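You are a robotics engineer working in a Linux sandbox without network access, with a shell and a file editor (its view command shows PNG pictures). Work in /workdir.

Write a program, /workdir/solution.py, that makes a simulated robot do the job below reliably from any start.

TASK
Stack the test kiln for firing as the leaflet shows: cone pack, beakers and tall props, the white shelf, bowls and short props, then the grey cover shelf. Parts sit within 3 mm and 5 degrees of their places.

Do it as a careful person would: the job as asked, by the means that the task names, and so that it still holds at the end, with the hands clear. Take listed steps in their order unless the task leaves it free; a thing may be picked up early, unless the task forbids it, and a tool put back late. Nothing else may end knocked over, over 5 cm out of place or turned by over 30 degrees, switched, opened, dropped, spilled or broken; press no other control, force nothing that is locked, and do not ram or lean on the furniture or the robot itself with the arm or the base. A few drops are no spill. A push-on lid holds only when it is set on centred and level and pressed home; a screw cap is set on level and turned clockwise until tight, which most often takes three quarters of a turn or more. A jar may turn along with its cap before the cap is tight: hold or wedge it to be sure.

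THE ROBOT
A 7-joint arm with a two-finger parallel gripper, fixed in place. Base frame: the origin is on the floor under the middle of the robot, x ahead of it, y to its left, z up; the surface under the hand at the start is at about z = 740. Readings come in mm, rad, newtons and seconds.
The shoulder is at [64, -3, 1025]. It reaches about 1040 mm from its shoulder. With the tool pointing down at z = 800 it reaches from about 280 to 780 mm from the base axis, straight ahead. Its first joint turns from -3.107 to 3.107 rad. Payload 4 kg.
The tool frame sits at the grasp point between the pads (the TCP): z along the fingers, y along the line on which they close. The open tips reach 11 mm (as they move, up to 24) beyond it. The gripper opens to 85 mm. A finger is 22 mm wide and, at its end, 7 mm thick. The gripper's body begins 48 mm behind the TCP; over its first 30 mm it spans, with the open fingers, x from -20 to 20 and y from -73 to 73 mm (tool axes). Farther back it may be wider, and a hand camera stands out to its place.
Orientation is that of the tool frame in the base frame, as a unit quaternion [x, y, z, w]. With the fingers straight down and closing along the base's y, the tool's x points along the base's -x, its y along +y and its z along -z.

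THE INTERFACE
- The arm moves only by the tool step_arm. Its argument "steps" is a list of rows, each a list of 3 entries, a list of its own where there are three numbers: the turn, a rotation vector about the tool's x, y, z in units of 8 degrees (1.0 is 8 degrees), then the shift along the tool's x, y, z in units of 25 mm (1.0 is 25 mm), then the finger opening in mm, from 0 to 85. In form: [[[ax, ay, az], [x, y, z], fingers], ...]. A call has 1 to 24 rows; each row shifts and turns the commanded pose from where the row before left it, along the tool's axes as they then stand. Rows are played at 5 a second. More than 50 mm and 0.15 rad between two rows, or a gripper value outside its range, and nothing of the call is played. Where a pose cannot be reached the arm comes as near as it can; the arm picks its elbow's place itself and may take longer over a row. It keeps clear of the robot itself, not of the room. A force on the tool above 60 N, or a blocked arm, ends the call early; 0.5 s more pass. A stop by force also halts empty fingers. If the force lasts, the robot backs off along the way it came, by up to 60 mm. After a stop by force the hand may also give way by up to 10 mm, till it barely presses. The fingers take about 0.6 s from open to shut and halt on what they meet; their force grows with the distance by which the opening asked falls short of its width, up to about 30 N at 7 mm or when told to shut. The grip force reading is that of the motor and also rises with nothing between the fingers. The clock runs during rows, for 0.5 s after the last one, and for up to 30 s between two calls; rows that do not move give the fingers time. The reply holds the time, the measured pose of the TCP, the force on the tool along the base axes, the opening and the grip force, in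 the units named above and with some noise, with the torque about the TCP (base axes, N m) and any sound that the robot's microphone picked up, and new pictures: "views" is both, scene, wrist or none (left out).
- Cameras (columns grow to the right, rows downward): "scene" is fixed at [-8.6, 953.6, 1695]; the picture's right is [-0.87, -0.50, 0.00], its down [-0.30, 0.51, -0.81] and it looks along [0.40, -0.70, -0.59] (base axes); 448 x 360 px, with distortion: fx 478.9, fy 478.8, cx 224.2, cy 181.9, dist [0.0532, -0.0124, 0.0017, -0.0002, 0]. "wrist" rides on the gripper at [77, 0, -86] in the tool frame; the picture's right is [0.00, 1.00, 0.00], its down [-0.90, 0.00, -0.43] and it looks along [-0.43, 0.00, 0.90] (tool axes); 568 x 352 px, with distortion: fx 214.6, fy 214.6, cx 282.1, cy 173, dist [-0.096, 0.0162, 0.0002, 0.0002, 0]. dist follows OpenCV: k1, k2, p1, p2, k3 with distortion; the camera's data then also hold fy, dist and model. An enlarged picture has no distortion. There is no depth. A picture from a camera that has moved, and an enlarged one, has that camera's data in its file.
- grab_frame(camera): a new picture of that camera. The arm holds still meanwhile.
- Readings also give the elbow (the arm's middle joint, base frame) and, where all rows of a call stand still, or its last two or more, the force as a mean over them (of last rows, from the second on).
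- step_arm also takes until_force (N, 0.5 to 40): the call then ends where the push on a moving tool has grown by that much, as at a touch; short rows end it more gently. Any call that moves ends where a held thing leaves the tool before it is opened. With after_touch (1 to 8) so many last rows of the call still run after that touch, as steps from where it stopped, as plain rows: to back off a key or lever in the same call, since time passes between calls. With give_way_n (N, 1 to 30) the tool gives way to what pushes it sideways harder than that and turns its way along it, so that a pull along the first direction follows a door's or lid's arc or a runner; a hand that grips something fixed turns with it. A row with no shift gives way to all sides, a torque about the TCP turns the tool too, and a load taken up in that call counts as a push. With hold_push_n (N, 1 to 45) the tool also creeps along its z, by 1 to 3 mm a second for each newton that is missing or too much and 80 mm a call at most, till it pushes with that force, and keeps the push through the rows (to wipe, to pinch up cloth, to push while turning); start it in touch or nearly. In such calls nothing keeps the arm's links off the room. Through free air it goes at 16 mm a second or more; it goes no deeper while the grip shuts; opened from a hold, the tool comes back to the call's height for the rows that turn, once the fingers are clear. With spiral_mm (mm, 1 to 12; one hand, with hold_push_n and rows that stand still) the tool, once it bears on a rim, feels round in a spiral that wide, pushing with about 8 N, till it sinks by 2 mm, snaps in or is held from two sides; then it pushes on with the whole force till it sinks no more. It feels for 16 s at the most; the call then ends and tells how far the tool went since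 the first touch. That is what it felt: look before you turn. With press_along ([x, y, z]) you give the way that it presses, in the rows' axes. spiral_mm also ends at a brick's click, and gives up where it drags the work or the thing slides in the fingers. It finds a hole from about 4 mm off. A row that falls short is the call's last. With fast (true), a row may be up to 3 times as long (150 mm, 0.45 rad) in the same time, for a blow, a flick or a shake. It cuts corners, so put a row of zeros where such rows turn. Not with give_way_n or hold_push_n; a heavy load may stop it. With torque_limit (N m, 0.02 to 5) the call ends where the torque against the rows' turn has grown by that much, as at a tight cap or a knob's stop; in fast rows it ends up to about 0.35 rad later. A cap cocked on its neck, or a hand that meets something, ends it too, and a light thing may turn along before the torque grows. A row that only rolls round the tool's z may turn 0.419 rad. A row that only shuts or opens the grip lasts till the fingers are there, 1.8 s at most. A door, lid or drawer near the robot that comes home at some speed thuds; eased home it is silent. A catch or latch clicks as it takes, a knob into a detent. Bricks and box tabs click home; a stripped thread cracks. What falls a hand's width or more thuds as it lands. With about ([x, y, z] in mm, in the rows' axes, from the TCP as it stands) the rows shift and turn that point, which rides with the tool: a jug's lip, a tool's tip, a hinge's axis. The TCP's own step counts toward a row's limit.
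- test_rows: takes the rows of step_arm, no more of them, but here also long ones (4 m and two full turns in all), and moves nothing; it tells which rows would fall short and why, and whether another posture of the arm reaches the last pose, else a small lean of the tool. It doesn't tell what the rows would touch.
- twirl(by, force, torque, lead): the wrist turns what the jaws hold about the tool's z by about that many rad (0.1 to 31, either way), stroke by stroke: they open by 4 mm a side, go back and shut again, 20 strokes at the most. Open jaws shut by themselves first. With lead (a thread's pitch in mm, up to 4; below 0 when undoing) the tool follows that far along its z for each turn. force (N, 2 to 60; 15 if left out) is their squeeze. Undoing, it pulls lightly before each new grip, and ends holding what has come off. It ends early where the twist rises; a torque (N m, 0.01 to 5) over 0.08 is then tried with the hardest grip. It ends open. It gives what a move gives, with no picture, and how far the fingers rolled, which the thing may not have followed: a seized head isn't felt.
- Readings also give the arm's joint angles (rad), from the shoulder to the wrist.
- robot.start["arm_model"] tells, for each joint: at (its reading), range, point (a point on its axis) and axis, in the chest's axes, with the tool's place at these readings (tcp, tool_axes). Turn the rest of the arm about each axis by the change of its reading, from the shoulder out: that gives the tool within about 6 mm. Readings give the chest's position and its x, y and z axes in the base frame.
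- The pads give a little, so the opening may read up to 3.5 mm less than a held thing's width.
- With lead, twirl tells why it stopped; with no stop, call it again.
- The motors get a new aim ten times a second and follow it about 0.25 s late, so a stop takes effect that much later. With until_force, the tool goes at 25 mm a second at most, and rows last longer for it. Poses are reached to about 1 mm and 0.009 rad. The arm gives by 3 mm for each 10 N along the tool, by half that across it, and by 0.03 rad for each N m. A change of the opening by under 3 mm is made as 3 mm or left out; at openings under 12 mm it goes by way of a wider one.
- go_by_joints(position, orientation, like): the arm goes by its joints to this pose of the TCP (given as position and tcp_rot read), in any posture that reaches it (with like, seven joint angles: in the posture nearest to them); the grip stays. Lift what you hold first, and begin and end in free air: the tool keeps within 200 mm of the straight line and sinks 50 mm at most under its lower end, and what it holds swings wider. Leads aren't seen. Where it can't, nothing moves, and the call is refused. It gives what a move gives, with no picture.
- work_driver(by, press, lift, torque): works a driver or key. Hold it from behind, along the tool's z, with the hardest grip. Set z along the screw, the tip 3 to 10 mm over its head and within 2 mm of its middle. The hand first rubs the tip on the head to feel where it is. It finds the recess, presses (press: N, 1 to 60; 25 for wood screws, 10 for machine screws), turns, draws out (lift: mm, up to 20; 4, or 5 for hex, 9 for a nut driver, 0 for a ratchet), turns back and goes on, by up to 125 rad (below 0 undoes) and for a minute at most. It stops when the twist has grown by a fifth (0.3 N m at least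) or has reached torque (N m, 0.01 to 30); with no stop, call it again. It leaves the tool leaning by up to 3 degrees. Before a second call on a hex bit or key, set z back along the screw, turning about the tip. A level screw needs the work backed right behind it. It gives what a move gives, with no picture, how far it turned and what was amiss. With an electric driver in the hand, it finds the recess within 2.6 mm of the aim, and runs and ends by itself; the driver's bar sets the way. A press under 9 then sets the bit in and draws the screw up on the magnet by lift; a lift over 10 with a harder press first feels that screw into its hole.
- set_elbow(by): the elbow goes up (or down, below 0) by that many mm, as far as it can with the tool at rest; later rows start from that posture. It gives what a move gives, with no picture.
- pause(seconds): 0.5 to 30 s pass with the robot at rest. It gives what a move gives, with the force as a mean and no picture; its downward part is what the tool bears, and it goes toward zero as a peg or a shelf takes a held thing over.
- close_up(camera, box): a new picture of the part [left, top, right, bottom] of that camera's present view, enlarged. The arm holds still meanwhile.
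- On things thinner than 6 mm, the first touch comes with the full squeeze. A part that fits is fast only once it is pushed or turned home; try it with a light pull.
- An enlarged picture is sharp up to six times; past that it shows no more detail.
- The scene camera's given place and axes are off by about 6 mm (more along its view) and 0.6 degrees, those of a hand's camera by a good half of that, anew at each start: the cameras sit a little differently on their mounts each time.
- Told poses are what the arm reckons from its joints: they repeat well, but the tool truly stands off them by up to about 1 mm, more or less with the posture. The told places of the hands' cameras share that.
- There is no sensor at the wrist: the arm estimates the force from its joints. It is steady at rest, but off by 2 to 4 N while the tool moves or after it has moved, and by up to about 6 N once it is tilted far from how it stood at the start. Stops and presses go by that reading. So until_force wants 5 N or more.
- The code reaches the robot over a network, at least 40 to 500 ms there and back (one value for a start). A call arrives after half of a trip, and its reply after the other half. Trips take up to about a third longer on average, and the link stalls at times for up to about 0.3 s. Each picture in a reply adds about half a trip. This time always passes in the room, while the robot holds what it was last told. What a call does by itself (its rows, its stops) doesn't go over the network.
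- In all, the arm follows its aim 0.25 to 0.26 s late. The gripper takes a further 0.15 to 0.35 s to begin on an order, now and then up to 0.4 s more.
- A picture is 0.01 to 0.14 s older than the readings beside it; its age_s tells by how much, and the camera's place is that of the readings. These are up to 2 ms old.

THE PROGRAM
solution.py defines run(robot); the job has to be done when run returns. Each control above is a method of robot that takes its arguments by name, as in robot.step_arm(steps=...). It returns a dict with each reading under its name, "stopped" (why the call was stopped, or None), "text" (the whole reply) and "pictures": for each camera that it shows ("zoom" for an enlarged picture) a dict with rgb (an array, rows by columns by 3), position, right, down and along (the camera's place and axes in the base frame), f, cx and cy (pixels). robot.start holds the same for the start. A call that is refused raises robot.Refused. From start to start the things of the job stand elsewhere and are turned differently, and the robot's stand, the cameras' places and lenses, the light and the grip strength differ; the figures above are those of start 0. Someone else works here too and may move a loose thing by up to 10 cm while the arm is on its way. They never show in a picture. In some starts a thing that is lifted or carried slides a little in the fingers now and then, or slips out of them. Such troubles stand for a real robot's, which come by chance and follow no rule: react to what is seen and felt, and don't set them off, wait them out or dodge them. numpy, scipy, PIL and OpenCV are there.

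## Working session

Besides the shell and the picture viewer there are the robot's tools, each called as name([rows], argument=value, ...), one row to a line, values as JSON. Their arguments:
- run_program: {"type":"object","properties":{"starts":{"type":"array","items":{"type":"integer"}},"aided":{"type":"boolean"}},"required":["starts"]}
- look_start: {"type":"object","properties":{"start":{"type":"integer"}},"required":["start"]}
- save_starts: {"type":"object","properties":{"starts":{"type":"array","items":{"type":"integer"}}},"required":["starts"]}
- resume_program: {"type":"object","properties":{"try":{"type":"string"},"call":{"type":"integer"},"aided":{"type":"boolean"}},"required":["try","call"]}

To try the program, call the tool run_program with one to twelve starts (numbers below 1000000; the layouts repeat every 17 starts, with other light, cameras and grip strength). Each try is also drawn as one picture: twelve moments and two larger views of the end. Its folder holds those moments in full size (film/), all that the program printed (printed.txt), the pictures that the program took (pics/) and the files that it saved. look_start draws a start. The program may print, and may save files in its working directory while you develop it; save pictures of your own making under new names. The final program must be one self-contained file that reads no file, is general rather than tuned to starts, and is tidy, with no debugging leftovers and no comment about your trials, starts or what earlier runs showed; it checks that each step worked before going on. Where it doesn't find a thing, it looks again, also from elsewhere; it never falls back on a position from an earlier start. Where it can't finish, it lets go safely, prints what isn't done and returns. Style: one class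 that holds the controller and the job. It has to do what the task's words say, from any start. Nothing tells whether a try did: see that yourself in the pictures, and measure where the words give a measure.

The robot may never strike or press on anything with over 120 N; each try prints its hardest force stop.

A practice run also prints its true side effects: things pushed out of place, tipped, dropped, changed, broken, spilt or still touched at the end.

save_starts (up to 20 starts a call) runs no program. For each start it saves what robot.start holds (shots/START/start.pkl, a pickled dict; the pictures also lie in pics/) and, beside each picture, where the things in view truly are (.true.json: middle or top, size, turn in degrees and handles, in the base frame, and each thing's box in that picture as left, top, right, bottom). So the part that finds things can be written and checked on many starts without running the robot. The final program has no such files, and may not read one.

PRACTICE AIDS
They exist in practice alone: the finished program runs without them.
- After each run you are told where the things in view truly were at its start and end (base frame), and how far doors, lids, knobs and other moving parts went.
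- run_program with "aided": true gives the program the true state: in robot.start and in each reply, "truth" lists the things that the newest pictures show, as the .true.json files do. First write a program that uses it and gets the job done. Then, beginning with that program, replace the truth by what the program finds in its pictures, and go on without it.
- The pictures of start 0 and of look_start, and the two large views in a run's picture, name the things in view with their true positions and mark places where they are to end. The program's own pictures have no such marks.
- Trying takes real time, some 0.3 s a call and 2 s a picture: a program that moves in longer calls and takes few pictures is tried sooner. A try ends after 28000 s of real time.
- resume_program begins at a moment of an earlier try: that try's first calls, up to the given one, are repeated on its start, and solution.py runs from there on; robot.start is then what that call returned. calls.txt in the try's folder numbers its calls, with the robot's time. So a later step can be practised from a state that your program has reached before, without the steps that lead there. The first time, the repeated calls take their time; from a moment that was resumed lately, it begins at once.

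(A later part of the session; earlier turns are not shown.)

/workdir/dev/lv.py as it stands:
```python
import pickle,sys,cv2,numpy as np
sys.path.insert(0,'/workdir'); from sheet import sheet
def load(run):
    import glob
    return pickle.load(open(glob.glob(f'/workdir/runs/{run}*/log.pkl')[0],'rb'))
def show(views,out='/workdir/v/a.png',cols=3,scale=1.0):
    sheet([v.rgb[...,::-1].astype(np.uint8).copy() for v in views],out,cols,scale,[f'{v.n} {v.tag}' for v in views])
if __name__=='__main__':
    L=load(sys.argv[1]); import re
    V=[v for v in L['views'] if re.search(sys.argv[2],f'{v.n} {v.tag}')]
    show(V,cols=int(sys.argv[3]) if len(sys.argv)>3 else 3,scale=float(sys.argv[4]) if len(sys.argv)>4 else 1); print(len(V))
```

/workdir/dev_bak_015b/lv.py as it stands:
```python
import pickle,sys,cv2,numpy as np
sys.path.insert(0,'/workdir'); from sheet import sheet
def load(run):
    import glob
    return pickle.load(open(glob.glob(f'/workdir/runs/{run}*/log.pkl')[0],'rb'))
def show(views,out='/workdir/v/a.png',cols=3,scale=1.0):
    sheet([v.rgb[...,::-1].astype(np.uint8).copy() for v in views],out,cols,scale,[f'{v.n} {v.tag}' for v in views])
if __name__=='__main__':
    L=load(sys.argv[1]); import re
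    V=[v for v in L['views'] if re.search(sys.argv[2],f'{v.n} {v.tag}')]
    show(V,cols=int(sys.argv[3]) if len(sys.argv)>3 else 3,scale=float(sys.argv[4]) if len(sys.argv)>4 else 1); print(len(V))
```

run_program(starts=[49,52,56,58,59,60,61,62,63,64,65,66], aided=true)

```text
start 49: the program ran to its end; ended at 125 s after 59 calls; force stops 0; side effects: none; picture: runs/018_start49/film.png
truly, at the start (base frame, mm): tall kiln prop middle [463.0, 215.0, 777.0], turned 2.0 degrees; tall kiln prop middle [412.0, -100.0, 777.0], turned -61.0 degrees; tall kiln prop middle [333.0, 27.0, 777.0], turned 148.0 degrees; short kiln prop middle [584.0, -338.0, 765.0], turned 102.0 degrees; short kiln prop middle [592.0, -393.0, 765.0], turned -160.0 degrees; short kiln prop middle [570.0, -488.0, 765.0], turned 44.0 degrees; white kiln shelf middle [765.0, 85.0, 774.0], turned -90.0 degrees; grey cover shelf middle [758.0, -396.0, 771.0], turned -95.0 degrees; blue beaker middle [599.0, 4.0, 769.0], turned -31.0 degrees; small pink bowl middle [794.0, -140.0, 756.0], turned -2.0 degrees; green beaker middle [561.0, 105.0, 769.0], turned -44.0 degrees; small pink bowl middle [461.0, -248.0, 756.0], turned -47.0 degrees; yellow beaker middle [643.0, 265.0, 769.0], turned -68.0 degrees; small pink bowl middle [618.0, -581.0, 756.0], turned -163.0 degrees; cone pack middle [337.0, -429.0, 763.0], turned 173.0 degrees
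truly, at the end (base frame, mm): tall kiln prop middle [463.0, 215.0, 777.0], turned 2.0 degrees; tall kiln prop middle [412.0, -100.0, 777.0], turned -61.0 degrees; tall kiln prop middle [333.0, 27.0, 777.0], turned 148.0 degrees; short kiln prop middle [584.0, -338.0, 765.0], turned 102.0 degrees; short kiln prop middle [592.0, -393.0, 765.0], turned -160.0 degrees; short kiln prop middle [570.0, -488.0, 765.0], turned 44.0 degrees; white kiln shelf middle [765.0, 85.0, 774.0], turned -90.0 degrees; grey cover shelf middle [758.0, -396.0, 771.0], turned -95.0 degrees; blue beaker middle [599.0, 4.0, 769.0], turned -31.0 degrees; small pink bowl middle [459.0, 34.0, 756.0], turned 42.0 degrees; green beaker middle [561.0, 105.0, 769.0], turned -44.0 degrees; small pink bowl middle [461.0, -248.0, 756.0], turned -47.0 degrees; yellow beaker middle [643.0, 265.0, 769.0], turned -68.0 degrees; small pink bowl middle [618.0, -581.0, 756.0], turned -163.0 degrees; cone pack middle [337.0, -429.0, 763.0], turned 173.0 degrees
Not finished: the hand finds no way to take the cone pack. Not in place: cone pack, blue beaker, yellow beaker, green beaker, tall prop, tall prop, tall prop, white shelf, bowl, bowl, bowl, short prop, short prop, short prop, grey shelf.

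start 52: the program ran to its end; ended at 647 s after 353 calls; force stops 0; side effects: none; picture: runs/018_start52/film.png
truly, at the start (base frame, mm): tall kiln prop middle [844.0, 91.0, 777.0], turned 141.0 degrees; tall kiln prop middle [473.0, 334.0, 777.0], turned -158.0 degrees; tall kiln prop middle [601.0, 428.0, 777.0], turned 78.0 degrees; short kiln prop middle [496.0, -208.0, 765.0], turned -71.0 degrees; short kiln prop middle [652.0, -382.0, 765.0], turned -148.0 degrees; short kiln prop middle [438.0, 18.0, 765.0], turned -92.0 degrees; white kiln shelf middle [740.0, 281.0, 774.0], turned -79.0 degrees; grey cover shelf middle [763.0, -194.0, 771.0], turned -88.0 degrees; blue beaker middle [577.0, 275.0, 769.0], turned 113.0 degrees; small pink bowl middle [625.0, -134.0, 756.0], turned -98.0 degrees; green beaker middle [485.0, 123.0, 769.0], turned -20.0 degrees; small pink bowl middle [541.0, -146.0, 756.0], turned 3.0 degrees; yellow beaker middle [461.0, 408.0, 769.0], turned 109.0 degrees; small pink bowl middle [574.0, -349.0, 756.0], turned 83.0 degrees; cone pack middle [495.0, -263.0, 763.0], turned 19.0 degrees
truly, at the end (base frame, mm): tall kiln prop middle [716.0, 70.0, 837.0], turned 131.0 degrees; tall kiln prop middle [602.0, 136.0, 837.0], turned -178.0 degrees; tall kiln prop middle [603.0, 5.0, 837.0], turned 27.0 degrees; short kiln prop middle [603.0, 136.0, 908.0], turned -30.0 degrees; short kiln prop middle [602.0, 5.0, 908.0], turned -147.0 degrees; white kiln shelf middle [641.0, 70.0, 878.0], turned -90.0 degrees; grey cover shelf middle [641.0, 69.0, 934.0], turned -90.0 degrees; blue beaker middle [577.0, 71.0, 829.0], turned 92.0 degrees; small pink bowl middle [676.0, 130.0, 899.0], turned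 -58.0 degrees; green beaker middle [673.0, 14.0, 829.0], turned 77.0 degrees; small pink bowl middle [573.0, 70.0, 899.0], turned 2.0 degrees; yellow beaker middle [672.0, 126.0, 829.0], turned 69.0 degrees; small pink bowl middle [675.0, 11.0, 899.0], turned 122.0 degrees
The kiln is stacked.

start 56: the program ran to its end; ended at 669 s after 368 calls; force stops 0; side effects: none; picture: runs/018_start56/film.png
truly, at the start (base frame, mm): tall kiln prop middle [550.0, -136.0, 777.0], turned 180.0 degrees; tall kiln prop middle [679.0, 110.0, 777.0], turned 173.0 degrees; tall kiln prop middle [537.0, 102.0, 777.0], turned -40.0 degrees; short kiln prop middle [574.0, -522.0, 765.0], turned 104.0 degrees; short kiln prop middle [836.0, -341.0, 765.0], turned -22.0 degrees; short kiln prop middle [532.0, -679.0, 765.0], turned -142.0 degrees; white kiln shelf middle [765.0, -15.0, 774.0], turned -90.0 degrees; grey cover shelf middle [765.0, -545.0, 771.0], turned -90.0 degrees; blue beaker middle [418.0, -28.0, 769.0], turned 106.0 degrees; small pink bowl middle [520.0, -460.0, 756.0], turned -4.0 degrees; green beaker middle [623.0, 19.0, 769.0], turned -126.0 degrees; small pink bowl middle [477.0, -204.0, 756.0], turned 34.0 degrees; yellow beaker middle [541.0, -57.0, 769.0], turned -85.0 degrees; small pink bowl middle [349.0, -337.0, 756.0], turned 101.0 degrees; cone pack middle [353.0, -477.0, 763.0], turned 109.0 degrees
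truly, at the end (base frame, mm): tall kiln prop middle [603.0, -214.0, 837.0], turned 144.0 degrees; tall kiln prop middle [603.0, -346.0, 837.0], turned -79.0 degrees; short kiln prop middle [602.0, -345.0, 908.0], turned -52.0 degrees; short kiln prop middle [603.0, -214.0, 908.0], turned -99.0 degrees; white kiln shelf middle [641.0, -280.0, 878.0], turned -90.0 degrees; grey cover shelf middle [641.0, -279.0, 934.0], turned -90.0 degrees; blue beaker middle [577.0, -280.0, 829.0], turned 77.0 degrees; small pink bowl middle [573.0, -280.0, 899.0], turned 6.0 degrees; green beaker middle [672.0, -335.0, 829.0], turned -155.0 degrees; small pink bowl middle [675.0, -221.0, 899.0], turned 5.0 degrees; yellow beaker middle [673.0, -224.0, 829.0], turned -55.0 degrees; small pink bowl middle [675.0, -339.0, 899.0], turned 121.0 degrees; cone pack middle [641.0, -280.0, 823.0], turned -90.0 degrees
The kiln is stacked.

start 58: the program ran to its end; ended at 893 s after 545 calls; force stops 0; side effects: none; picture: runs/018_start58/film.png
truly, at the start (base frame, mm): tall kiln prop middle [624.0, -7.0, 777.0], turned 60.0 degrees; tall kiln prop middle [578.0, 49.0, 777.0], turned 129.0 degrees; tall kiln prop middle [809.0, -202.0, 777.0], turned 174.0 degrees; short kiln prop middle [507.0, -471.0, 765.0], turned -117.0 degrees; short kiln prop middle [674.0, -625.0, 765.0], turned -36.0 degrees; short kiln prop middle [504.0, -579.0, 765.0], turned -23.0 degrees; white kiln shelf middle [765.0, 85.0, 774.0], turned -90.0 degrees; grey cover shelf middle [734.0, -456.0, 771.0], turned -98.0 degrees; blue beaker middle [450.0, 48.0, 769.0], turned -28.0 degrees; small pink bowl middle [436.0, -175.0, 756.0], turned 166.0 degrees; green beaker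 middle [522.0, -23.0, 769.0], turned -169.0 degrees; small pink bowl middle [525.0, -344.0, 756.0], turned -7.0 degrees; yellow beaker middle [426.0, 164.0, 769.0], turned 12.0 degrees; small pink bowl middle [440.0, -449.0, 756.0], turned -114.0 degrees; cone pack middle [601.0, -322.0, 763.0], turned 179.0 degrees; shelf rest middle [765.0, 85.0, 755.0], turned -90.0 degrees
truly, at the end (base frame, mm): tall kiln prop middle [603.0, -245.0, 837.0], turned 89.0 degrees; short kiln prop middle [603.0, -246.0, 908.0], turned -6.0 degrees; short kiln prop middle [604.0, -113.0, 908.0], turned 19.0 degrees; white kiln shelf middle [641.0, -180.0, 878.0], turned -90.0 degrees; grey cover shelf middle [641.0, -180.0, 934.0], turned -90.0 degrees; blue beaker middle [577.0, -180.0, 829.0], turned -47.0 degrees; small pink bowl middle [572.0, -179.0, 899.0], turned 175.0 degrees; green beaker middle [673.0, -235.0, 829.0], turned -159.0 degrees; small pink bowl middle [676.0, -120.0, 899.0], turned 62.0 degrees; yellow beaker middle [673.0, -123.0, 829.0], turned 3.0 degrees; small pink bowl middle [675.0, -239.0, 899.0], turned -95.0 degrees; cone pack middle [641.0, -179.0, 823.0], turned -90.0 degrees
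The kiln is stacked.

start 59: the program ran to its end; ended at 584 s after 335 calls; force stops 0; side effects: none; picture: runs/018_start59/film.png
truly, at the start (base frame, mm): tall kiln prop middle [597.0, 220.0, 777.0], turned -171.0 degrees; tall kiln prop middle [476.0, -204.0, 777.0], turned -96.0 degrees; tall kiln prop middle [481.0, 102.0, 777.0], turned -7.0 degrees; short kiln prop middle [456.0, -47.0, 765.0], turned -165.0 degrees; short kiln prop middle [358.0, -337.0, 765.0], turned 170.0 degrees; short kiln prop middle [620.0, -389.0, 765.0], turned 123.0 degrees; white kiln shelf middle [740.0, 63.0, 774.0], turned -68.0 degrees; grey cover shelf middle [761.0, -425.0, 771.0], turned -92.0 degrees; blue beaker middle [402.0, 23.0, 769.0], turned 108.0 degrees; small pink bowl middle [561.0, -422.0, 756.0], turned 89.0 degrees; green beaker middle [478.0, 31.0, 769.0], turned 2.0 degrees; small pink bowl middle [640.0, -653.0, 756.0], turned 169.0 degrees; yellow beaker middle [499.0, 221.0, 769.0], turned 8.0 degrees; small pink bowl middle [545.0, -563.0, 756.0], turned -147.0 degrees; cone pack middle [474.0, -314.0, 763.0], turned -19.0 degrees
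truly, at the end (base frame, mm): tall kiln prop middle [602.0, -246.0, 837.0], turned 144.0 degrees; tall kiln prop middle [602.0, -114.0, 837.0], turned 122.0 degrees; short kiln prop middle [602.0, -114.0, 908.0], turned -165.0 degrees; short kiln prop middle [602.0, -246.0, 908.0], turned -161.0 degrees; white kiln shelf middle [641.0, -180.0, 878.0], turned -90.0 degrees; grey cover shelf middle [640.0, -181.0, 934.0], turned -90.0 degrees; blue beaker middle [576.0, -179.0, 829.0], turned 88.0 degrees; small pink bowl middle [675.0, -121.0, 899.0], turned 99.0 degrees; green beaker middle [672.0, -234.0, 829.0], turned -58.0 degrees; small pink bowl middle [674.0, -240.0, 899.0], turned -164.0 degrees; yellow beaker middle [672.0, -125.0, 829.0], turned -12.0 degrees; small pink bowl middle [572.0, -180.0, 899.0], turned -117.0 degrees; cone pack middle [640.0, -180.0, 823.0], turned -90.0 degrees
The kiln is stacked.

start 60: the program ran to its end; ended at 531 s after 312 calls; force stops 0; side effects: none; picture: runs/018_start60/film.png
truly, at the start (base frame, mm): tall kiln prop middle [705.0, 453.0, 777.0], turned 163.0 degrees; tall kiln prop middle [508.0, 357.0, 777.0], turned 43.0 degrees; tall kiln prop middle [458.0, 305.0, 777.0], turned -167.0 degrees; short kiln prop middle [478.0, 14.0, 765.0], turned 54.0 degrees; short kiln prop middle [555.0, -334.0, 765.0], turned 134.0 degrees; short kiln prop middle [444.0, -358.0, 765.0], turned -57.0 degrees; white kiln shelf middle [710.0, 254.0, 774.0], turned -108.0 degrees; grey cover shelf middle [760.0, -253.0, 771.0], turned -95.0 degrees; blue beaker middle [439.0, -82.0, 769.0], turned -65.0 degrees; small pink bowl middle [396.0, -187.0, 756.0], turned 137.0 degrees; green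 beaker middle [540.0, 261.0, 769.0], turned 93.0 degrees; small pink bowl middle [649.0, -452.0, 756.0], turned 173.0 degrees; yellow beaker middle [450.0, 209.0, 769.0], turned 134.0 degrees; small pink bowl middle [558.0, -168.0, 756.0], turned 127.0 degrees; cone pack middle [619.0, -285.0, 763.0], turned 70.0 degrees; shelf rest middle [710.0, 254.0, 755.0], turned -108.0 degrees
truly, at the end (base frame, mm): tall kiln prop middle [602.0, -46.0, 837.0], turned 123.0 degrees; short kiln prop middle [604.0, 86.0, 908.0], turned 174.0 degrees; short kiln prop middle [603.0, -46.0, 908.0], turned -17.0 degrees; white kiln shelf middle [641.0, 20.0, 878.0], turned -90.0 degrees; grey cover shelf middle [642.0, 19.0, 934.0], turned -90.0 degrees; blue beaker middle [577.0, 20.0, 829.0], turned -55.0 degrees; small pink bowl middle [572.0, 20.0, 899.0], turned 21.0 degrees; green beaker middle [672.0, -35.0, 829.0], turned 54.0 degrees; small pink bowl middle [674.0, -40.0, 899.0], turned -127.0 degrees; yellow beaker middle [673.0, 75.0, 829.0], turned 115.0 degrees; small pink bowl middle [676.0, 79.0, 899.0], turned 117.0 degrees
The kiln is stacked.

start 61: the program ran to its end; ended at 623 s after 333 calls; force stops 0; side effects: none; picture: runs/018_start61/film.png
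truly, at the start (base frame, mm): tall kiln prop middle [589.0, 155.0, 777.0], turned 160.0 degrees; tall kiln prop middle [792.0, -214.0, 777.0], turned 33.0 degrees; tall kiln prop middle [587.0, -96.0, 777.0], turned -35.0 degrees; short kiln prop middle [497.0, -129.0, 765.0], turned -18.0 degrees; short kiln prop middle [664.0, -678.0, 765.0], turned 83.0 degrees; short kiln prop middle [348.0, -649.0, 765.0], turned 64.0 degrees; white kiln shelf middle [746.0, 42.0, 774.0], turned -97.0 degrees; grey cover shelf middle [712.0, -513.0, 771.0], turned -71.0 degrees; blue beaker middle [560.0, 12.0, 769.0], turned -109.0 degrees; small pink bowl middle [422.0, -360.0, 756.0], turned -101.0 degrees; green beaker middle [420.0, -64.0, 769.0], turned -59.0 degrees; small pink bowl middle [532.0, -490.0, 756.0], turned 2.0 degrees; yellow beaker middle [478.0, 74.0, 769.0], turned -66.0 degrees; small pink bowl middle [501.0, -412.0, 756.0], turned 97.0 degrees; cone pack middle [492.0, -562.0, 763.0], turned 67.0 degrees
truly, at the end (base frame, mm): tall kiln prop middle [603.0, -346.0, 837.0], turned 110.0 degrees; short kiln prop middle [604.0, -346.0, 908.0], turned 104.0 degrees; white kiln shelf middle [641.0, -280.0, 878.0], turned -90.0 degrees; grey cover shelf middle [642.0, -281.0, 934.0], turned -90.0 degrees; blue beaker middle [577.0, -279.0, 829.0], turned -138.0 degrees; small pink bowl middle [573.0, -280.0, 899.0], turned -91.0 degrees; green beaker middle [673.0, -335.0, 829.0], turned -78.0 degrees; small pink bowl middle [675.0, -340.0, 899.0], turned 18.0 degrees; yellow beaker middle [673.0, -225.0, 829.0], turned -65.0 degrees; small pink bowl middle [676.0, -221.0, 899.0], turned 67.0 degrees; cone pack middle [640.0, -280.0, 823.0], turned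 -89.0 degrees
The kiln is stacked.

start 62: the program ran to its end; ended at 1099 s after 634 calls; force stops 0; side effects: none; picture: runs/018_start62/film.png
truly, at the start (base frame, mm): tall kiln prop middle [560.0, 121.0, 777.0], turned -151.0 degrees; tall kiln prop middle [405.0, 96.0, 777.0], turned -132.0 degrees; tall kiln prop middle [816.0, -91.0, 777.0], turned -46.0 degrees; short kiln prop middle [458.0, -115.0, 765.0], turned 145.0 degrees; short kiln prop middle [604.0, -417.0, 765.0], turned -55.0 degrees; short kiln prop middle [512.0, -340.0, 765.0], turned 128.0 degrees; white kiln shelf middle [744.0, 139.0, 774.0], turned -104.0 degrees; grey cover shelf middle [741.0, -429.0, 771.0], turned -96.0 degrees; blue beaker middle [570.0, 45.0, 769.0], turned -128.0 degrees; small pink bowl middle [463.0, -475.0, 756.0], turned 95.0 degrees; green beaker middle [432.0, -50.0, 769.0], turned -139.0 degrees; small pink bowl middle [455.0, -639.0, 756.0], turned -28.0 degrees; yellow beaker middle [495.0, 274.0, 769.0], turned -103.0 degrees; small pink bowl middle [622.0, -589.0, 756.0], turned 165.0 degrees; cone pack middle [398.0, -275.0, 763.0], turned -119.0 degrees; shelf rest middle [744.0, 139.0, 755.0], turned -104.0 degrees
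truly, at the end (base frame, mm): tall kiln prop middle [603.0, -114.0, 837.0], turned 179.0 degrees; tall kiln prop middle [602.0, -246.0, 837.0], turned 175.0 degrees; short kiln prop middle [602.0, -246.0, 908.0], turned -49.0 degrees; short kiln prop middle [602.0, -114.0, 908.0], turned 158.0 degrees; white kiln shelf middle [640.0, -180.0, 878.0], turned -90.0 degrees; grey cover shelf middle [641.0, -180.0, 934.0], turned -90.0 degrees; blue beaker middle [576.0, -180.0, 829.0], turned 163.0 degrees; small pink bowl middle [674.0, -239.0, 899.0], turned 10.0 degrees; green beaker middle [673.0, -235.0, 829.0], turned -139.0 degrees; small pink bowl middle [571.0, -180.0, 899.0], turned -42.0 degrees; yellow beaker middle [672.0, -124.0, 829.0], turned -123.0 degrees; small pink bowl middle [674.0, -122.0, 899.0], turned -155.0 degrees; cone pack middle [641.0, -179.0, 823.0], turned -90.0 degrees
The kiln is stacked.

start 63: the program ran to its end; ended at 504 s after 311 calls; force stops 0; side effects: none; picture: runs/018_start63/film.png
truly, at the start (base frame, mm): tall kiln prop middle [459.0, -88.0, 777.0], turned 136.0 degrees; tall kiln prop middle [513.0, 156.0, 777.0], turned 95.0 degrees; tall kiln prop middle [519.0, 329.0, 777.0], turned 83.0 degrees; short kiln prop middle [793.0, 33.0, 765.0], turned 10.0 degrees; short kiln prop middle [619.0, -272.0, 765.0], turned -27.0 degrees; short kiln prop middle [527.0, -226.0, 765.0], turned -30.0 degrees; white kiln shelf middle [757.0, 315.0, 774.0], turned -89.0 degrees; grey cover shelf middle [765.0, -245.0, 771.0], turned -90.0 degrees; blue beaker middle [394.0, -85.0, 769.0], turned -134.0 degrees; small pink bowl middle [619.0, -450.0, 756.0], turned -82.0 degrees; green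 beaker middle [437.0, 156.0, 769.0], turned 5.0 degrees; small pink bowl middle [580.0, -155.0, 756.0], turned -143.0 degrees; yellow beaker middle [471.0, 43.0, 769.0], turned -40.0 degrees; small pink bowl middle [405.0, -293.0, 756.0], turned 170.0 degrees; cone pack middle [595.0, -322.0, 763.0], turned -173.0 degrees
truly, at the end (base frame, mm): tall kiln prop middle [603.0, -46.0, 837.0], turned 23.0 degrees; short kiln prop middle [603.0, -46.0, 908.0], turned -10.0 degrees; short kiln prop middle [603.0, 86.0, 908.0], turned 3.0 degrees; white kiln shelf middle [641.0, 20.0, 878.0], turned -90.0 degrees; grey cover shelf middle [642.0, 20.0, 934.0], turned -90.0 degrees; blue beaker middle [577.0, 20.0, 829.0], turned -124.0 degrees; small pink bowl middle [572.0, 20.0, 899.0], turned -41.0 degrees; green beaker middle [672.0, -36.0, 829.0], turned -25.0 degrees; small pink bowl middle [676.0, 79.0, 899.0], turned -66.0 degrees; yellow beaker middle [672.0, 76.0, 829.0], turned -40.0 degrees; small pink bowl middle [675.0, -39.0, 899.0], turned -150.0 degrees
The kiln is stacked.

start 64: the program ran to its end; ended at 723 s after 334 calls; force stops 0; side effects: none; picture: runs/018_start64/film.png
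truly, at the start (base frame, mm): tall kiln prop middle [606.0, 286.0, 777.0], turned 69.0 degrees; tall kiln prop middle [433.0, 260.0, 777.0], turned 168.0 degrees; tall kiln prop middle [605.0, 492.0, 777.0], turned -27.0 degrees; short kiln prop middle [428.0, -190.0, 765.0], turned -99.0 degrees; short kiln prop middle [790.0, 123.0, 765.0], turned 58.0 degrees; short kiln prop middle [531.0, -80.0, 765.0], turned -151.0 degrees; white kiln shelf middle [760.0, 398.0, 774.0], turned -86.0 degrees; grey cover shelf middle [741.0, -109.0, 771.0], turned -95.0 degrees; blue beaker middle [505.0, 344.0, 769.0], turned -92.0 degrees; small pink bowl middle [474.0, -66.0, 756.0], turned 0.0 degrees; green beaker middle [451.0, 61.0, 769.0], turned 97.0 degrees; small pink bowl middle [565.0, -387.0, 756.0], turned 118.0 degrees; yellow beaker middle [586.0, 346.0, 769.0], turned -168.0 degrees; small pink bowl middle [588.0, -234.0, 756.0], turned -162.0 degrees; cone pack middle [685.0, -281.0, 763.0], turned 68.0 degrees
truly, at the end (base frame, mm): tall kiln prop middle [716.0, 120.0, 837.0], turned 10.0 degrees; tall kiln prop middle [602.0, 54.0, 837.0], turned -72.0 degrees; short kiln prop middle [602.0, 185.0, 908.0], turned -50.0 degrees; short kiln prop middle [603.0, 54.0, 908.0], turned 69.0 degrees; short kiln prop middle [716.0, 119.0, 908.0], turned -132.0 degrees; white kiln shelf middle [641.0, 120.0, 878.0], turned -90.0 degrees; grey cover shelf middle [640.0, 119.0, 934.0], turned -90.0 degrees; blue beaker middle [576.0, 121.0, 829.0], turned -126.0 degrees; small pink bowl middle [674.0, 179.0, 899.0], turned 10.0 degrees; green beaker middle [673.0, 64.0, 829.0], turned 76.0 degrees; small pink bowl middle [675.0, 61.0, 899.0], turned 167.0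 degrees; yellow beaker middle [671.0, 176.0, 829.0], turned -124.0 degrees; small pink bowl middle [572.0, 119.0, 899.0], turned -124.0 degrees
The kiln is stacked.

start 65: the program ran to its end; ended at 605 s after 328 calls; force stops 0; side effects: none; picture: runs/018_start65/film.png
truly, at the start (base frame, mm): tall kiln prop middle [477.0, 244.0, 777.0], turned 32.0 degrees; tall kiln prop middle [571.0, 396.0, 777.0], turned 122.0 degrees; tall kiln prop middle [758.0, 144.0, 777.0], turned -99.0 degrees; short kiln prop middle [461.0, -100.0, 765.0], turned -2.0 degrees; short kiln prop middle [810.0, -43.0, 765.0], turned 85.0 degrees; short kiln prop middle [577.0, -302.0, 765.0], turned -34.0 degrees; white kiln shelf middle [764.0, 299.0, 774.0], turned -91.0 degrees; grey cover shelf middle [765.0, -245.0, 771.0], turned -90.0 degrees; blue beaker middle [548.0, 258.0, 769.0], turned 25.0 degrees; small pink bowl middle [504.0, -180.0, 756.0], turned 107.0 degrees; green beaker middle [513.0, 448.0, 769.0], turned 86.0 degrees; small pink bowl middle [335.0, -206.0, 756.0], turned -89.0 degrees; yellow beaker middle [471.0, 161.0, 769.0], turned 157.0 degrees; small pink bowl middle [469.0, -399.0, 756.0], turned 145.0 degrees; cone pack middle [634.0, -360.0, 763.0], turned -62.0 degrees; shelf rest middle [765.0, -245.0, 755.0], turned -90.0 degrees
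truly, at the end (base frame, mm): tall kiln prop middle [602.0, 87.0, 837.0], turned 21.0 degrees; tall kiln prop middle [603.0, -46.0, 837.0], turned 61.0 degrees; short kiln prop middle [603.0, 86.0, 908.0], turned 18.0 degrees; short kiln prop middle [603.0, -46.0, 908.0], turned -4.0 degrees; white kiln shelf middle [641.0, 21.0, 878.0], turned -90.0 degrees; grey cover shelf middle [641.0, 20.0, 934.0], turned -90.0 degrees; blue beaker middle [576.0, 20.0, 829.0], turned -5.0 degrees; small pink bowl middle [675.0, 80.0, 899.0], turned 72.0 degrees; green beaker middle [673.0, -35.0, 829.0], turned 65.0 degrees; small pink bowl middle [573.0, 21.0, 899.0], turned -48.0 degrees; yellow beaker middle [673.0, 77.0, 829.0], turned 126.0 degrees; small pink bowl middle [674.0, -40.0, 899.0], turned -176.0 degrees; cone pack middle [640.0, 20.0, 823.0], turned -91.0 degrees
The kiln is stacked.

start 66: the program ran to its end; ended at 567 s after 317 calls; force stops 0; side effects: none; picture: runs/018_start66/film.png
truly, at the start (base frame, mm): tall kiln prop middle [463.0, 215.0, 777.0], turned 2.0 degrees; tall kiln prop middle [412.0, -100.0, 777.0], turned -61.0 degrees; tall kiln prop middle [333.0, 27.0, 777.0], turned 148.0 degrees; short kiln prop middle [584.0, -338.0, 765.0], turned 102.0 degrees; short kiln prop middle [592.0, -393.0, 765.0], turned -160.0 degrees; short kiln prop middle [570.0, -488.0, 765.0], turned 44.0 degrees; white kiln shelf middle [765.0, 85.0, 774.0], turned -90.0 degrees; grey cover shelf middle [758.0, -396.0, 771.0], turned -95.0 degrees; blue beaker middle [599.0, 4.0, 769.0], turned -31.0 degrees; green beaker middle [561.0, 105.0, 769.0], turned -44.0 degrees; small pink bowl middle [461.0, -248.0, 756.0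], turned -47.0 degrees; yellow beaker middle [643.0, 265.0, 769.0], turned -68.0 degrees; small pink bowl middle [618.0, -581.0, 756.0], turned -163.0 degrees; cone pack middle [337.0, -429.0, 763.0], turned 173.0 degrees
truly, at the end (base frame, mm): tall kiln prop middle [603.0, -245.0, 837.0], turned -59.0 degrees; tall kiln prop middle [602.0, -114.0, 837.0], turned 119.0 degrees; short kiln prop middle [603.0, -114.0, 908.0], turned -126.0 degrees; short kiln prop middle [602.0, -245.0, 908.0], turned 63.0 degrees; white kiln shelf middle [641.0, -180.0, 878.0], turned -90.0 degrees; grey cover shelf middle [641.0, -180.0, 934.0], turned -91.0 degrees; blue beaker middle [576.0, -180.0, 829.0], turned -31.0 degrees; small pink bowl middle [571.0, -180.0, 899.0], turned 9.0 degrees; green beaker middle [672.0, -235.0, 829.0], turned -74.0 degrees; small pink bowl middle [675.0, -120.0, 899.0], turned -38.0 degrees; yellow beaker middle [673.0, -124.0, 829.0], turned -78.0 degrees; small pink bowl middle [675.0, -239.0, 899.0], turned -133.0 degrees; cone pack middle [639.0, -180.0, 823.0], turned -90.0 degrees
The kiln is stacked.
```

```bash
cd /workdir; grep -v 'admit False\|update survey' runs/018_start49/log.txt | grep -v 'admit True \(tall\|short\|bowl\|.* beaker\|.* shelf\)' | cut -c1-170; grep 'cone pack' runs/018_start49/log.txt | grep admit | sort -k12 | awk '{print}' | cut -c1-100 | sort -t'e' -k5 | tail -30 | awk '$NF>"0.6"'; for k in 58 62; do echo == $k; grep 'DROPPED\|CARRY\|covered\|left the' runs/018_start$k/log.txt | cut -c1-100 | sed 's/tilt 0 //; s/ tilt 0$//' | tail -n +6 | head -30; done
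```

```text
DROPS at {1}
  30 admit True cone pack [ 780.9 -160.4  740.4] tilt 0 yaw 65 like 0.81/1.5
  34 update inspect cone pack like 0.55/1.0 moved [-1.4  0.7  0. ] turned [ 0.   0.  -3.1] | fit-true [442.5 269.4   0.4] tilt 0 yaw 173.0
  39 update search white shelf like 0.95/1.9 moved [ 0.3 -0.3  0. ] turned [0. 0. 0.] | fit-true [-0.2  0.1  0.9] tilt 0 yaw -90.0
  39 update search grey shelf like 0.94/2.0 moved [-0.   0.1  0. ] turned [0.  0.  0.6] | fit-true [-1.3  0.3  0.4] tilt 0 yaw -95.0
  39 update search blue beaker like 0.95/0.9 moved [-0.   0.7  0. ] turned [0. 0. 0.] | fit-true [-0.5  1.5  0.4] tilt 0 yaw -31.0
  39 update search yellow beaker like 0.94/0.9 moved [0.2 0.8 0. ] turned [0. 0. 0.] | fit-true [-0.1  1.   0.4] tilt 0 yaw -68.0
  39 update search short prop like 0.97/1.7 moved [-0.5 -0.   0. ] turned [0. 0. 0.] | fit-true [-1.3  0.3  0.4] tilt 0 yaw -160.0
  39 update search short prop like 0.98/2.0 moved [-0.6 -0.4  0. ] turned [0. 0. 0.] | fit-true [-1.  -0.   0.4] tilt 0 yaw 44.0
  39 update search short prop like 0.94/0.8 moved [-0.6  0.   0. ] turned [0. 0. 0.] | fit-true [-1.2  0.3  0.4] tilt 0 yaw 102.0
  39 update search bowl like 0.94/1.1 moved [-0.  -0.4  0. ] turned [0. 0. 0.] | fit-true [-0.3  0.8  0.4] tilt 0 yaw -163.0
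  39 update search bowl like 0.90/2.0 moved [0.3 0.3 0. ] turned [0. 0. 0.] | fit-true [-0.3  0.6  0.4] tilt 0 yaw -2.0
  39 admit True cone pack [ 770.7 -145.9  740.4] tilt 0 yaw 112 like 0.78/1.0
  43 update inspect cone pack like 0.65/0.9 moved [0.9 0.6 0. ] turned [ 0.   0.  -4.9] | fit-true [434.6 283.7   0.4] tilt 0 yaw 173.0
43 t=95.4 CARRY bowl [ 793.4 -139.7  740.4] tilt 0 yaw 0 -> [458.5  34.8 740.4] tilt 0
  46 update approach bowl like 0.95/0.9 moved [0.5 0.7 0. ] turned [0. 0. 0.] | fit-true [-0.1  1.   0.4] tilt 0 yaw -2.0
  47 neighbour cone pack [ 771.6 -145.3  740.4] like 0.45/0.44 | fit-true [434.6 283.7   0.4] tilt 0 yaw 173.0
  49 shut w=45.2 hand [ 9.9 -0.1 10. ] F=[-0.8, 1.6, 2.2]
  53 held measure_held bowl like 0.93/0.0 moved [-0.6  0.4  0.2] turned [ 0.5 -0.2  0.1] | fit-true [-0.7  0.7  0.6] tilt 1 yaw 42.0
  54 down off [ 0.4 -0.4  0.2] F=[0.0, -0.7, 2.0] hand [50.  -0.5  9.4] J3=-0.244
  57 update carry bowl like 0.95/1.0 moved [ 0.3 -0.4  0. ] turned [0. 0. 0.] | fit-true [-0.2  0.4  0.4] tilt 0 yaw 42.0
real 160 cpu 29 kiln [ 639.6 -179.2  800.4]
  30 admit False cone pack [948.7 290.1 740.4] tilt 0 yaw 75 like 0.64/1.9
  30 admit True cone pack [ 780.9 -160.4  740.4] tilt 0 yaw 65 like 0.81/1.5
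  39 admit False cone pack [ 616.9 -581.9  740.4] tilt 0 yaw 60 like 0.69/0.4
  39 admit False cone pack [ 619.6 -577.2  740.4] tilt 0 yaw 159 like 0.64/0.4
  39 admit False cone pack [ 769.2 -146.6  740.4] tilt 0 yaw 105 like 0.77/0.9
  39 admit False cone pack [ 770.4 -140.6  740.4] tilt 0 yaw 114 like 0.74/0.9
  39 admit False cone pack [ 783.1 -420.9  740.4] tilt 0 yaw 44 like 0.73/0.4
  39 admit False cone pack [729.9  96.9 740.4] tilt 0 yaw 60 like 0.86/0.3
  39 admit False cone pack [767.9 117.1 740.4] tilt 0 yaw 173 like 0.71/0.4
  39 admit False cone pack [949.4 287.8 740.4] tilt 0 yaw 69 like 0.62/1.0
  39 admit True cone pack [ 770.7 -145.9  740.4] tilt 0 yaw 112 like 0.78/1.0
== 58
   DROPPED green beaker [670.1, -233.5, 884.4]
120 t=227.2 CARRY green beaker [ 685.3 -237.6  800.6] yaw 0 -> [ 669.8 -233.8  800.6]
134 t=245.8 CARRY tall prop [ 807.  -200.5  740.6] yaw 0 -> [ 713.7 -178.3  800.6]
148 t=266.0 CARRY tall prop [621.   -6.4 740.6] yaw 0 -> [ 599.6 -112.7  800.6]
163 t=287.8 CARRY tall prop [575.3  50.5 740.6] yaw 0 -> [ 599.8 -244.3  800.6]
185 t=323.5 CARRY tall prop [ 715.  -178.7  800.6] yaw 0 -> [558.2  43.5 740.6]
200 t=347.4 CARRY tall prop [ 600.5 -245.   800.6] yaw -40 -> [ 404.8 -289.4  740.6]
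215 t=369.9 CARRY tall prop [ 600.6 -112.9  800.6] yaw 20 -> [460.1  -0.1 740.6]
229 t=390.4 CARRY blue beaker [ 574.5 -179.6  800.6] yaw -30 -> [ 318.2 -368.7  740.6]
243 t=412.7 CARRY yellow beaker [ 670.5 -122.8  800.6] yaw -10 -> [576.9 188.  740.6]
257 t=436.1 CARRY green beaker [ 671.2 -235.1  800.6] yaw 0 -> [ 385.1 -563.   740.6]
271 t=459.0 CARRY cone pack [ 639.  -181.1  800.6] yaw -91 -> [ 637.7 -178.4  800.6]
285 t=480.1 CARRY blue beaker [ 318.1 -369.4  740.6] yaw -60 -> [ 573.7 -178.5  800.6]
299 t=503.3 CARRY yellow beaker [577.5 188.3 740.6] yaw 0 -> [ 669.6 -122.9  800.6]
313 t=526.5 CARRY green beaker [ 386.1 -563.9  740.6] yaw -40 -> [ 669.8 -233.8  800.6] tilt 
327 t=550.9 CARRY tall prop [557.6  43.3 740.6] yaw 10 -> [ 713.7 -178.3  800.6]
341 t=572.7 CARRY tall prop [460.2  -0.3 740.6] yaw 40 -> [ 599.6 -112.7  800.6]
355 t=594.3 CARRY tall prop [ 404.6 -288.9  740.6] yaw -50 -> [ 599.8 -244.3  800.6]
375 t=627.0 CARRY white shelf [762.5  86.2 770.6] yaw -0 -> [ 637.7 -178.4  874.6]
389 t=649.6 CARRY bowl [ 525.  -342.1  740.6] yaw 0 -> [ 672.5 -119.4  883.6]
403 t=673.2 CARRY bowl [ 435.8 -173.4  740.6] yaw 0 -> [ 569.3 -178.3  883.6]
417 t=695.0 CARRY bowl [ 440.  -446.5  740.6] yaw 0 -> [ 671.9 -238.2  883.6]
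431 t=717.5 CARRY short prop [ 505.  -469.2  740.6] yaw 0 -> [ 714.1 -179.7  883.6]
445 t=740.3 CARRY short prop [ 714.7 -180.2  883.6] yaw 30 -> [ 714.1 -179.7  883.6]
460 t=758.9 CARRY short prop [ 714.8 -180.7  883.6] yaw 30 -> [ 714.1 -179.7  883.6]
474 t=776.9 CARRY short prop [ 502.5 -575.6  740.6] yaw 0 -> [ 600.8 -112.7  883.6]
489 t=802.1 CARRY short prop [ 601.6 -112.9  883.6] yaw 40 -> [ 600.8 -112.7  883.6]
503 t=820.2 CARRY short prop [ 672.1 -622.1  740.6] yaw 0 -> [ 599.4 -244.3  883.6]
523 t=855.5 CARRY grey shelf [ 732.5 -453.1  770.6] yaw 111 -> [ 638.9 -179.5  933.6]
== 62
113 t=216.9 CARRY blue beaker [ 343.5 -283.6  739.6] yaw 140 -> [ 576.3 -180.4  799.6]
127 t=237.7 CARRY yellow beaker [494.7 274.3 739.6] yaw 0 -> [ 672.2 -124.9  799.6]
141 t=261.7 CARRY green beaker [431.9 -50.2 739.6] yaw 0 -> [ 672.3 -235.8  799.6]
155 t=283.9 CARRY tall prop [815.9 -91.7 739.6] yaw 0 -> [ 716.3 -180.3  799.6]
169 t=304.6 CARRY tall prop [560.4 121.  739.6] yaw 0 -> [ 602.2 -114.5  799.6]
183 t=326.9 CARRY tall prop [404.3  95.9 739.6] yaw 0 -> [ 602.3 -246.2  799.6]
204 t=364.8 CARRY white shelf [744.2 138.1 769.6] yaw 105 -> [ 640.3 -180.3  873.6]
218 t=388.0 CARRY bowl [ 463.9 -475.1  739.6] yaw 0 -> [ 674.9 -121.2  882.6]
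   DROPPED bowl [536.2, -403.1, 953.6]
246 t=432.4 CARRY bowl [ 622.  -587.9  739.6] yaw 0 -> [ 674.9 -121.2  882.6]
260 t=455.4 CARRY bowl [ 455.9 -637.7  739.6] yaw 0 -> [ 571.8 -180.2  882.6]
279 t=484.5 CARRY bowl [ 411.  -639.7  739.6] yaw 0 -> [ 674.4 -240.   882.6]
294 t=509.4 CARRY short prop [ 458.1 -115.2  739.6] yaw 0 -> [ 716.4 -181.2  882.6]
308 t=532.4 CARRY short prop [ 511.8 -340.2  739.6] yaw 0 -> [ 603.  -114.4  882.6]
322 t=554.6 CARRY short prop [ 604.4 -417.7  739.6] yaw 0 -> [ 601.9 -246.   882.6]
343 t=591.0 CARRY bowl [ 666.7 -243.3  882.6] yaw 30 -> [ 571.3 -180.3  882.6]
381 t=659.4 CARRY bowl [ 663.6 -243.4  882.6] yaw 0 -> [ 571.3 -180.3  882.6]
419 t=728.0 CARRY bowl [ 664.1 -244.2  882.6] yaw 0 -> [ 571.3 -180.3  882.6]
457 t=796.4 CARRY bowl [ 664.9 -244.4  882.6] yaw 0 -> [ 571.3 -180.3  882.6]
495 t=864.5 CARRY bowl [ 664.7 -245.6  882.6] yaw 0 -> [ 571.3 -180.3  882.6]
534 t=934.9 CARRY bowl [ 664.8 -246.3  882.6] yaw 0 -> [ 571.3 -180.3  882.6]
577 t=1010.2 CARRY bowl [ 569.7 -172.6  882.6] yaw -10 -> [ 571.3 -180.3  882.6]
591 t=1028.9 CARRY bowl [ 665.2 -246.7  882.6] yaw 0 -> [ 674.1 -239.9  882.6]
612 t=1062.0 CARRY grey shelf [ 740.9 -429.2  769.6] yaw -5 -> [ 639.9 -180.5  932.6]
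```

```bash
cd /workdir; python3 dev/lv.py 018_start49 '^(2[0-9]|30) survey|inspect' 3 .8
```

```text
10
```

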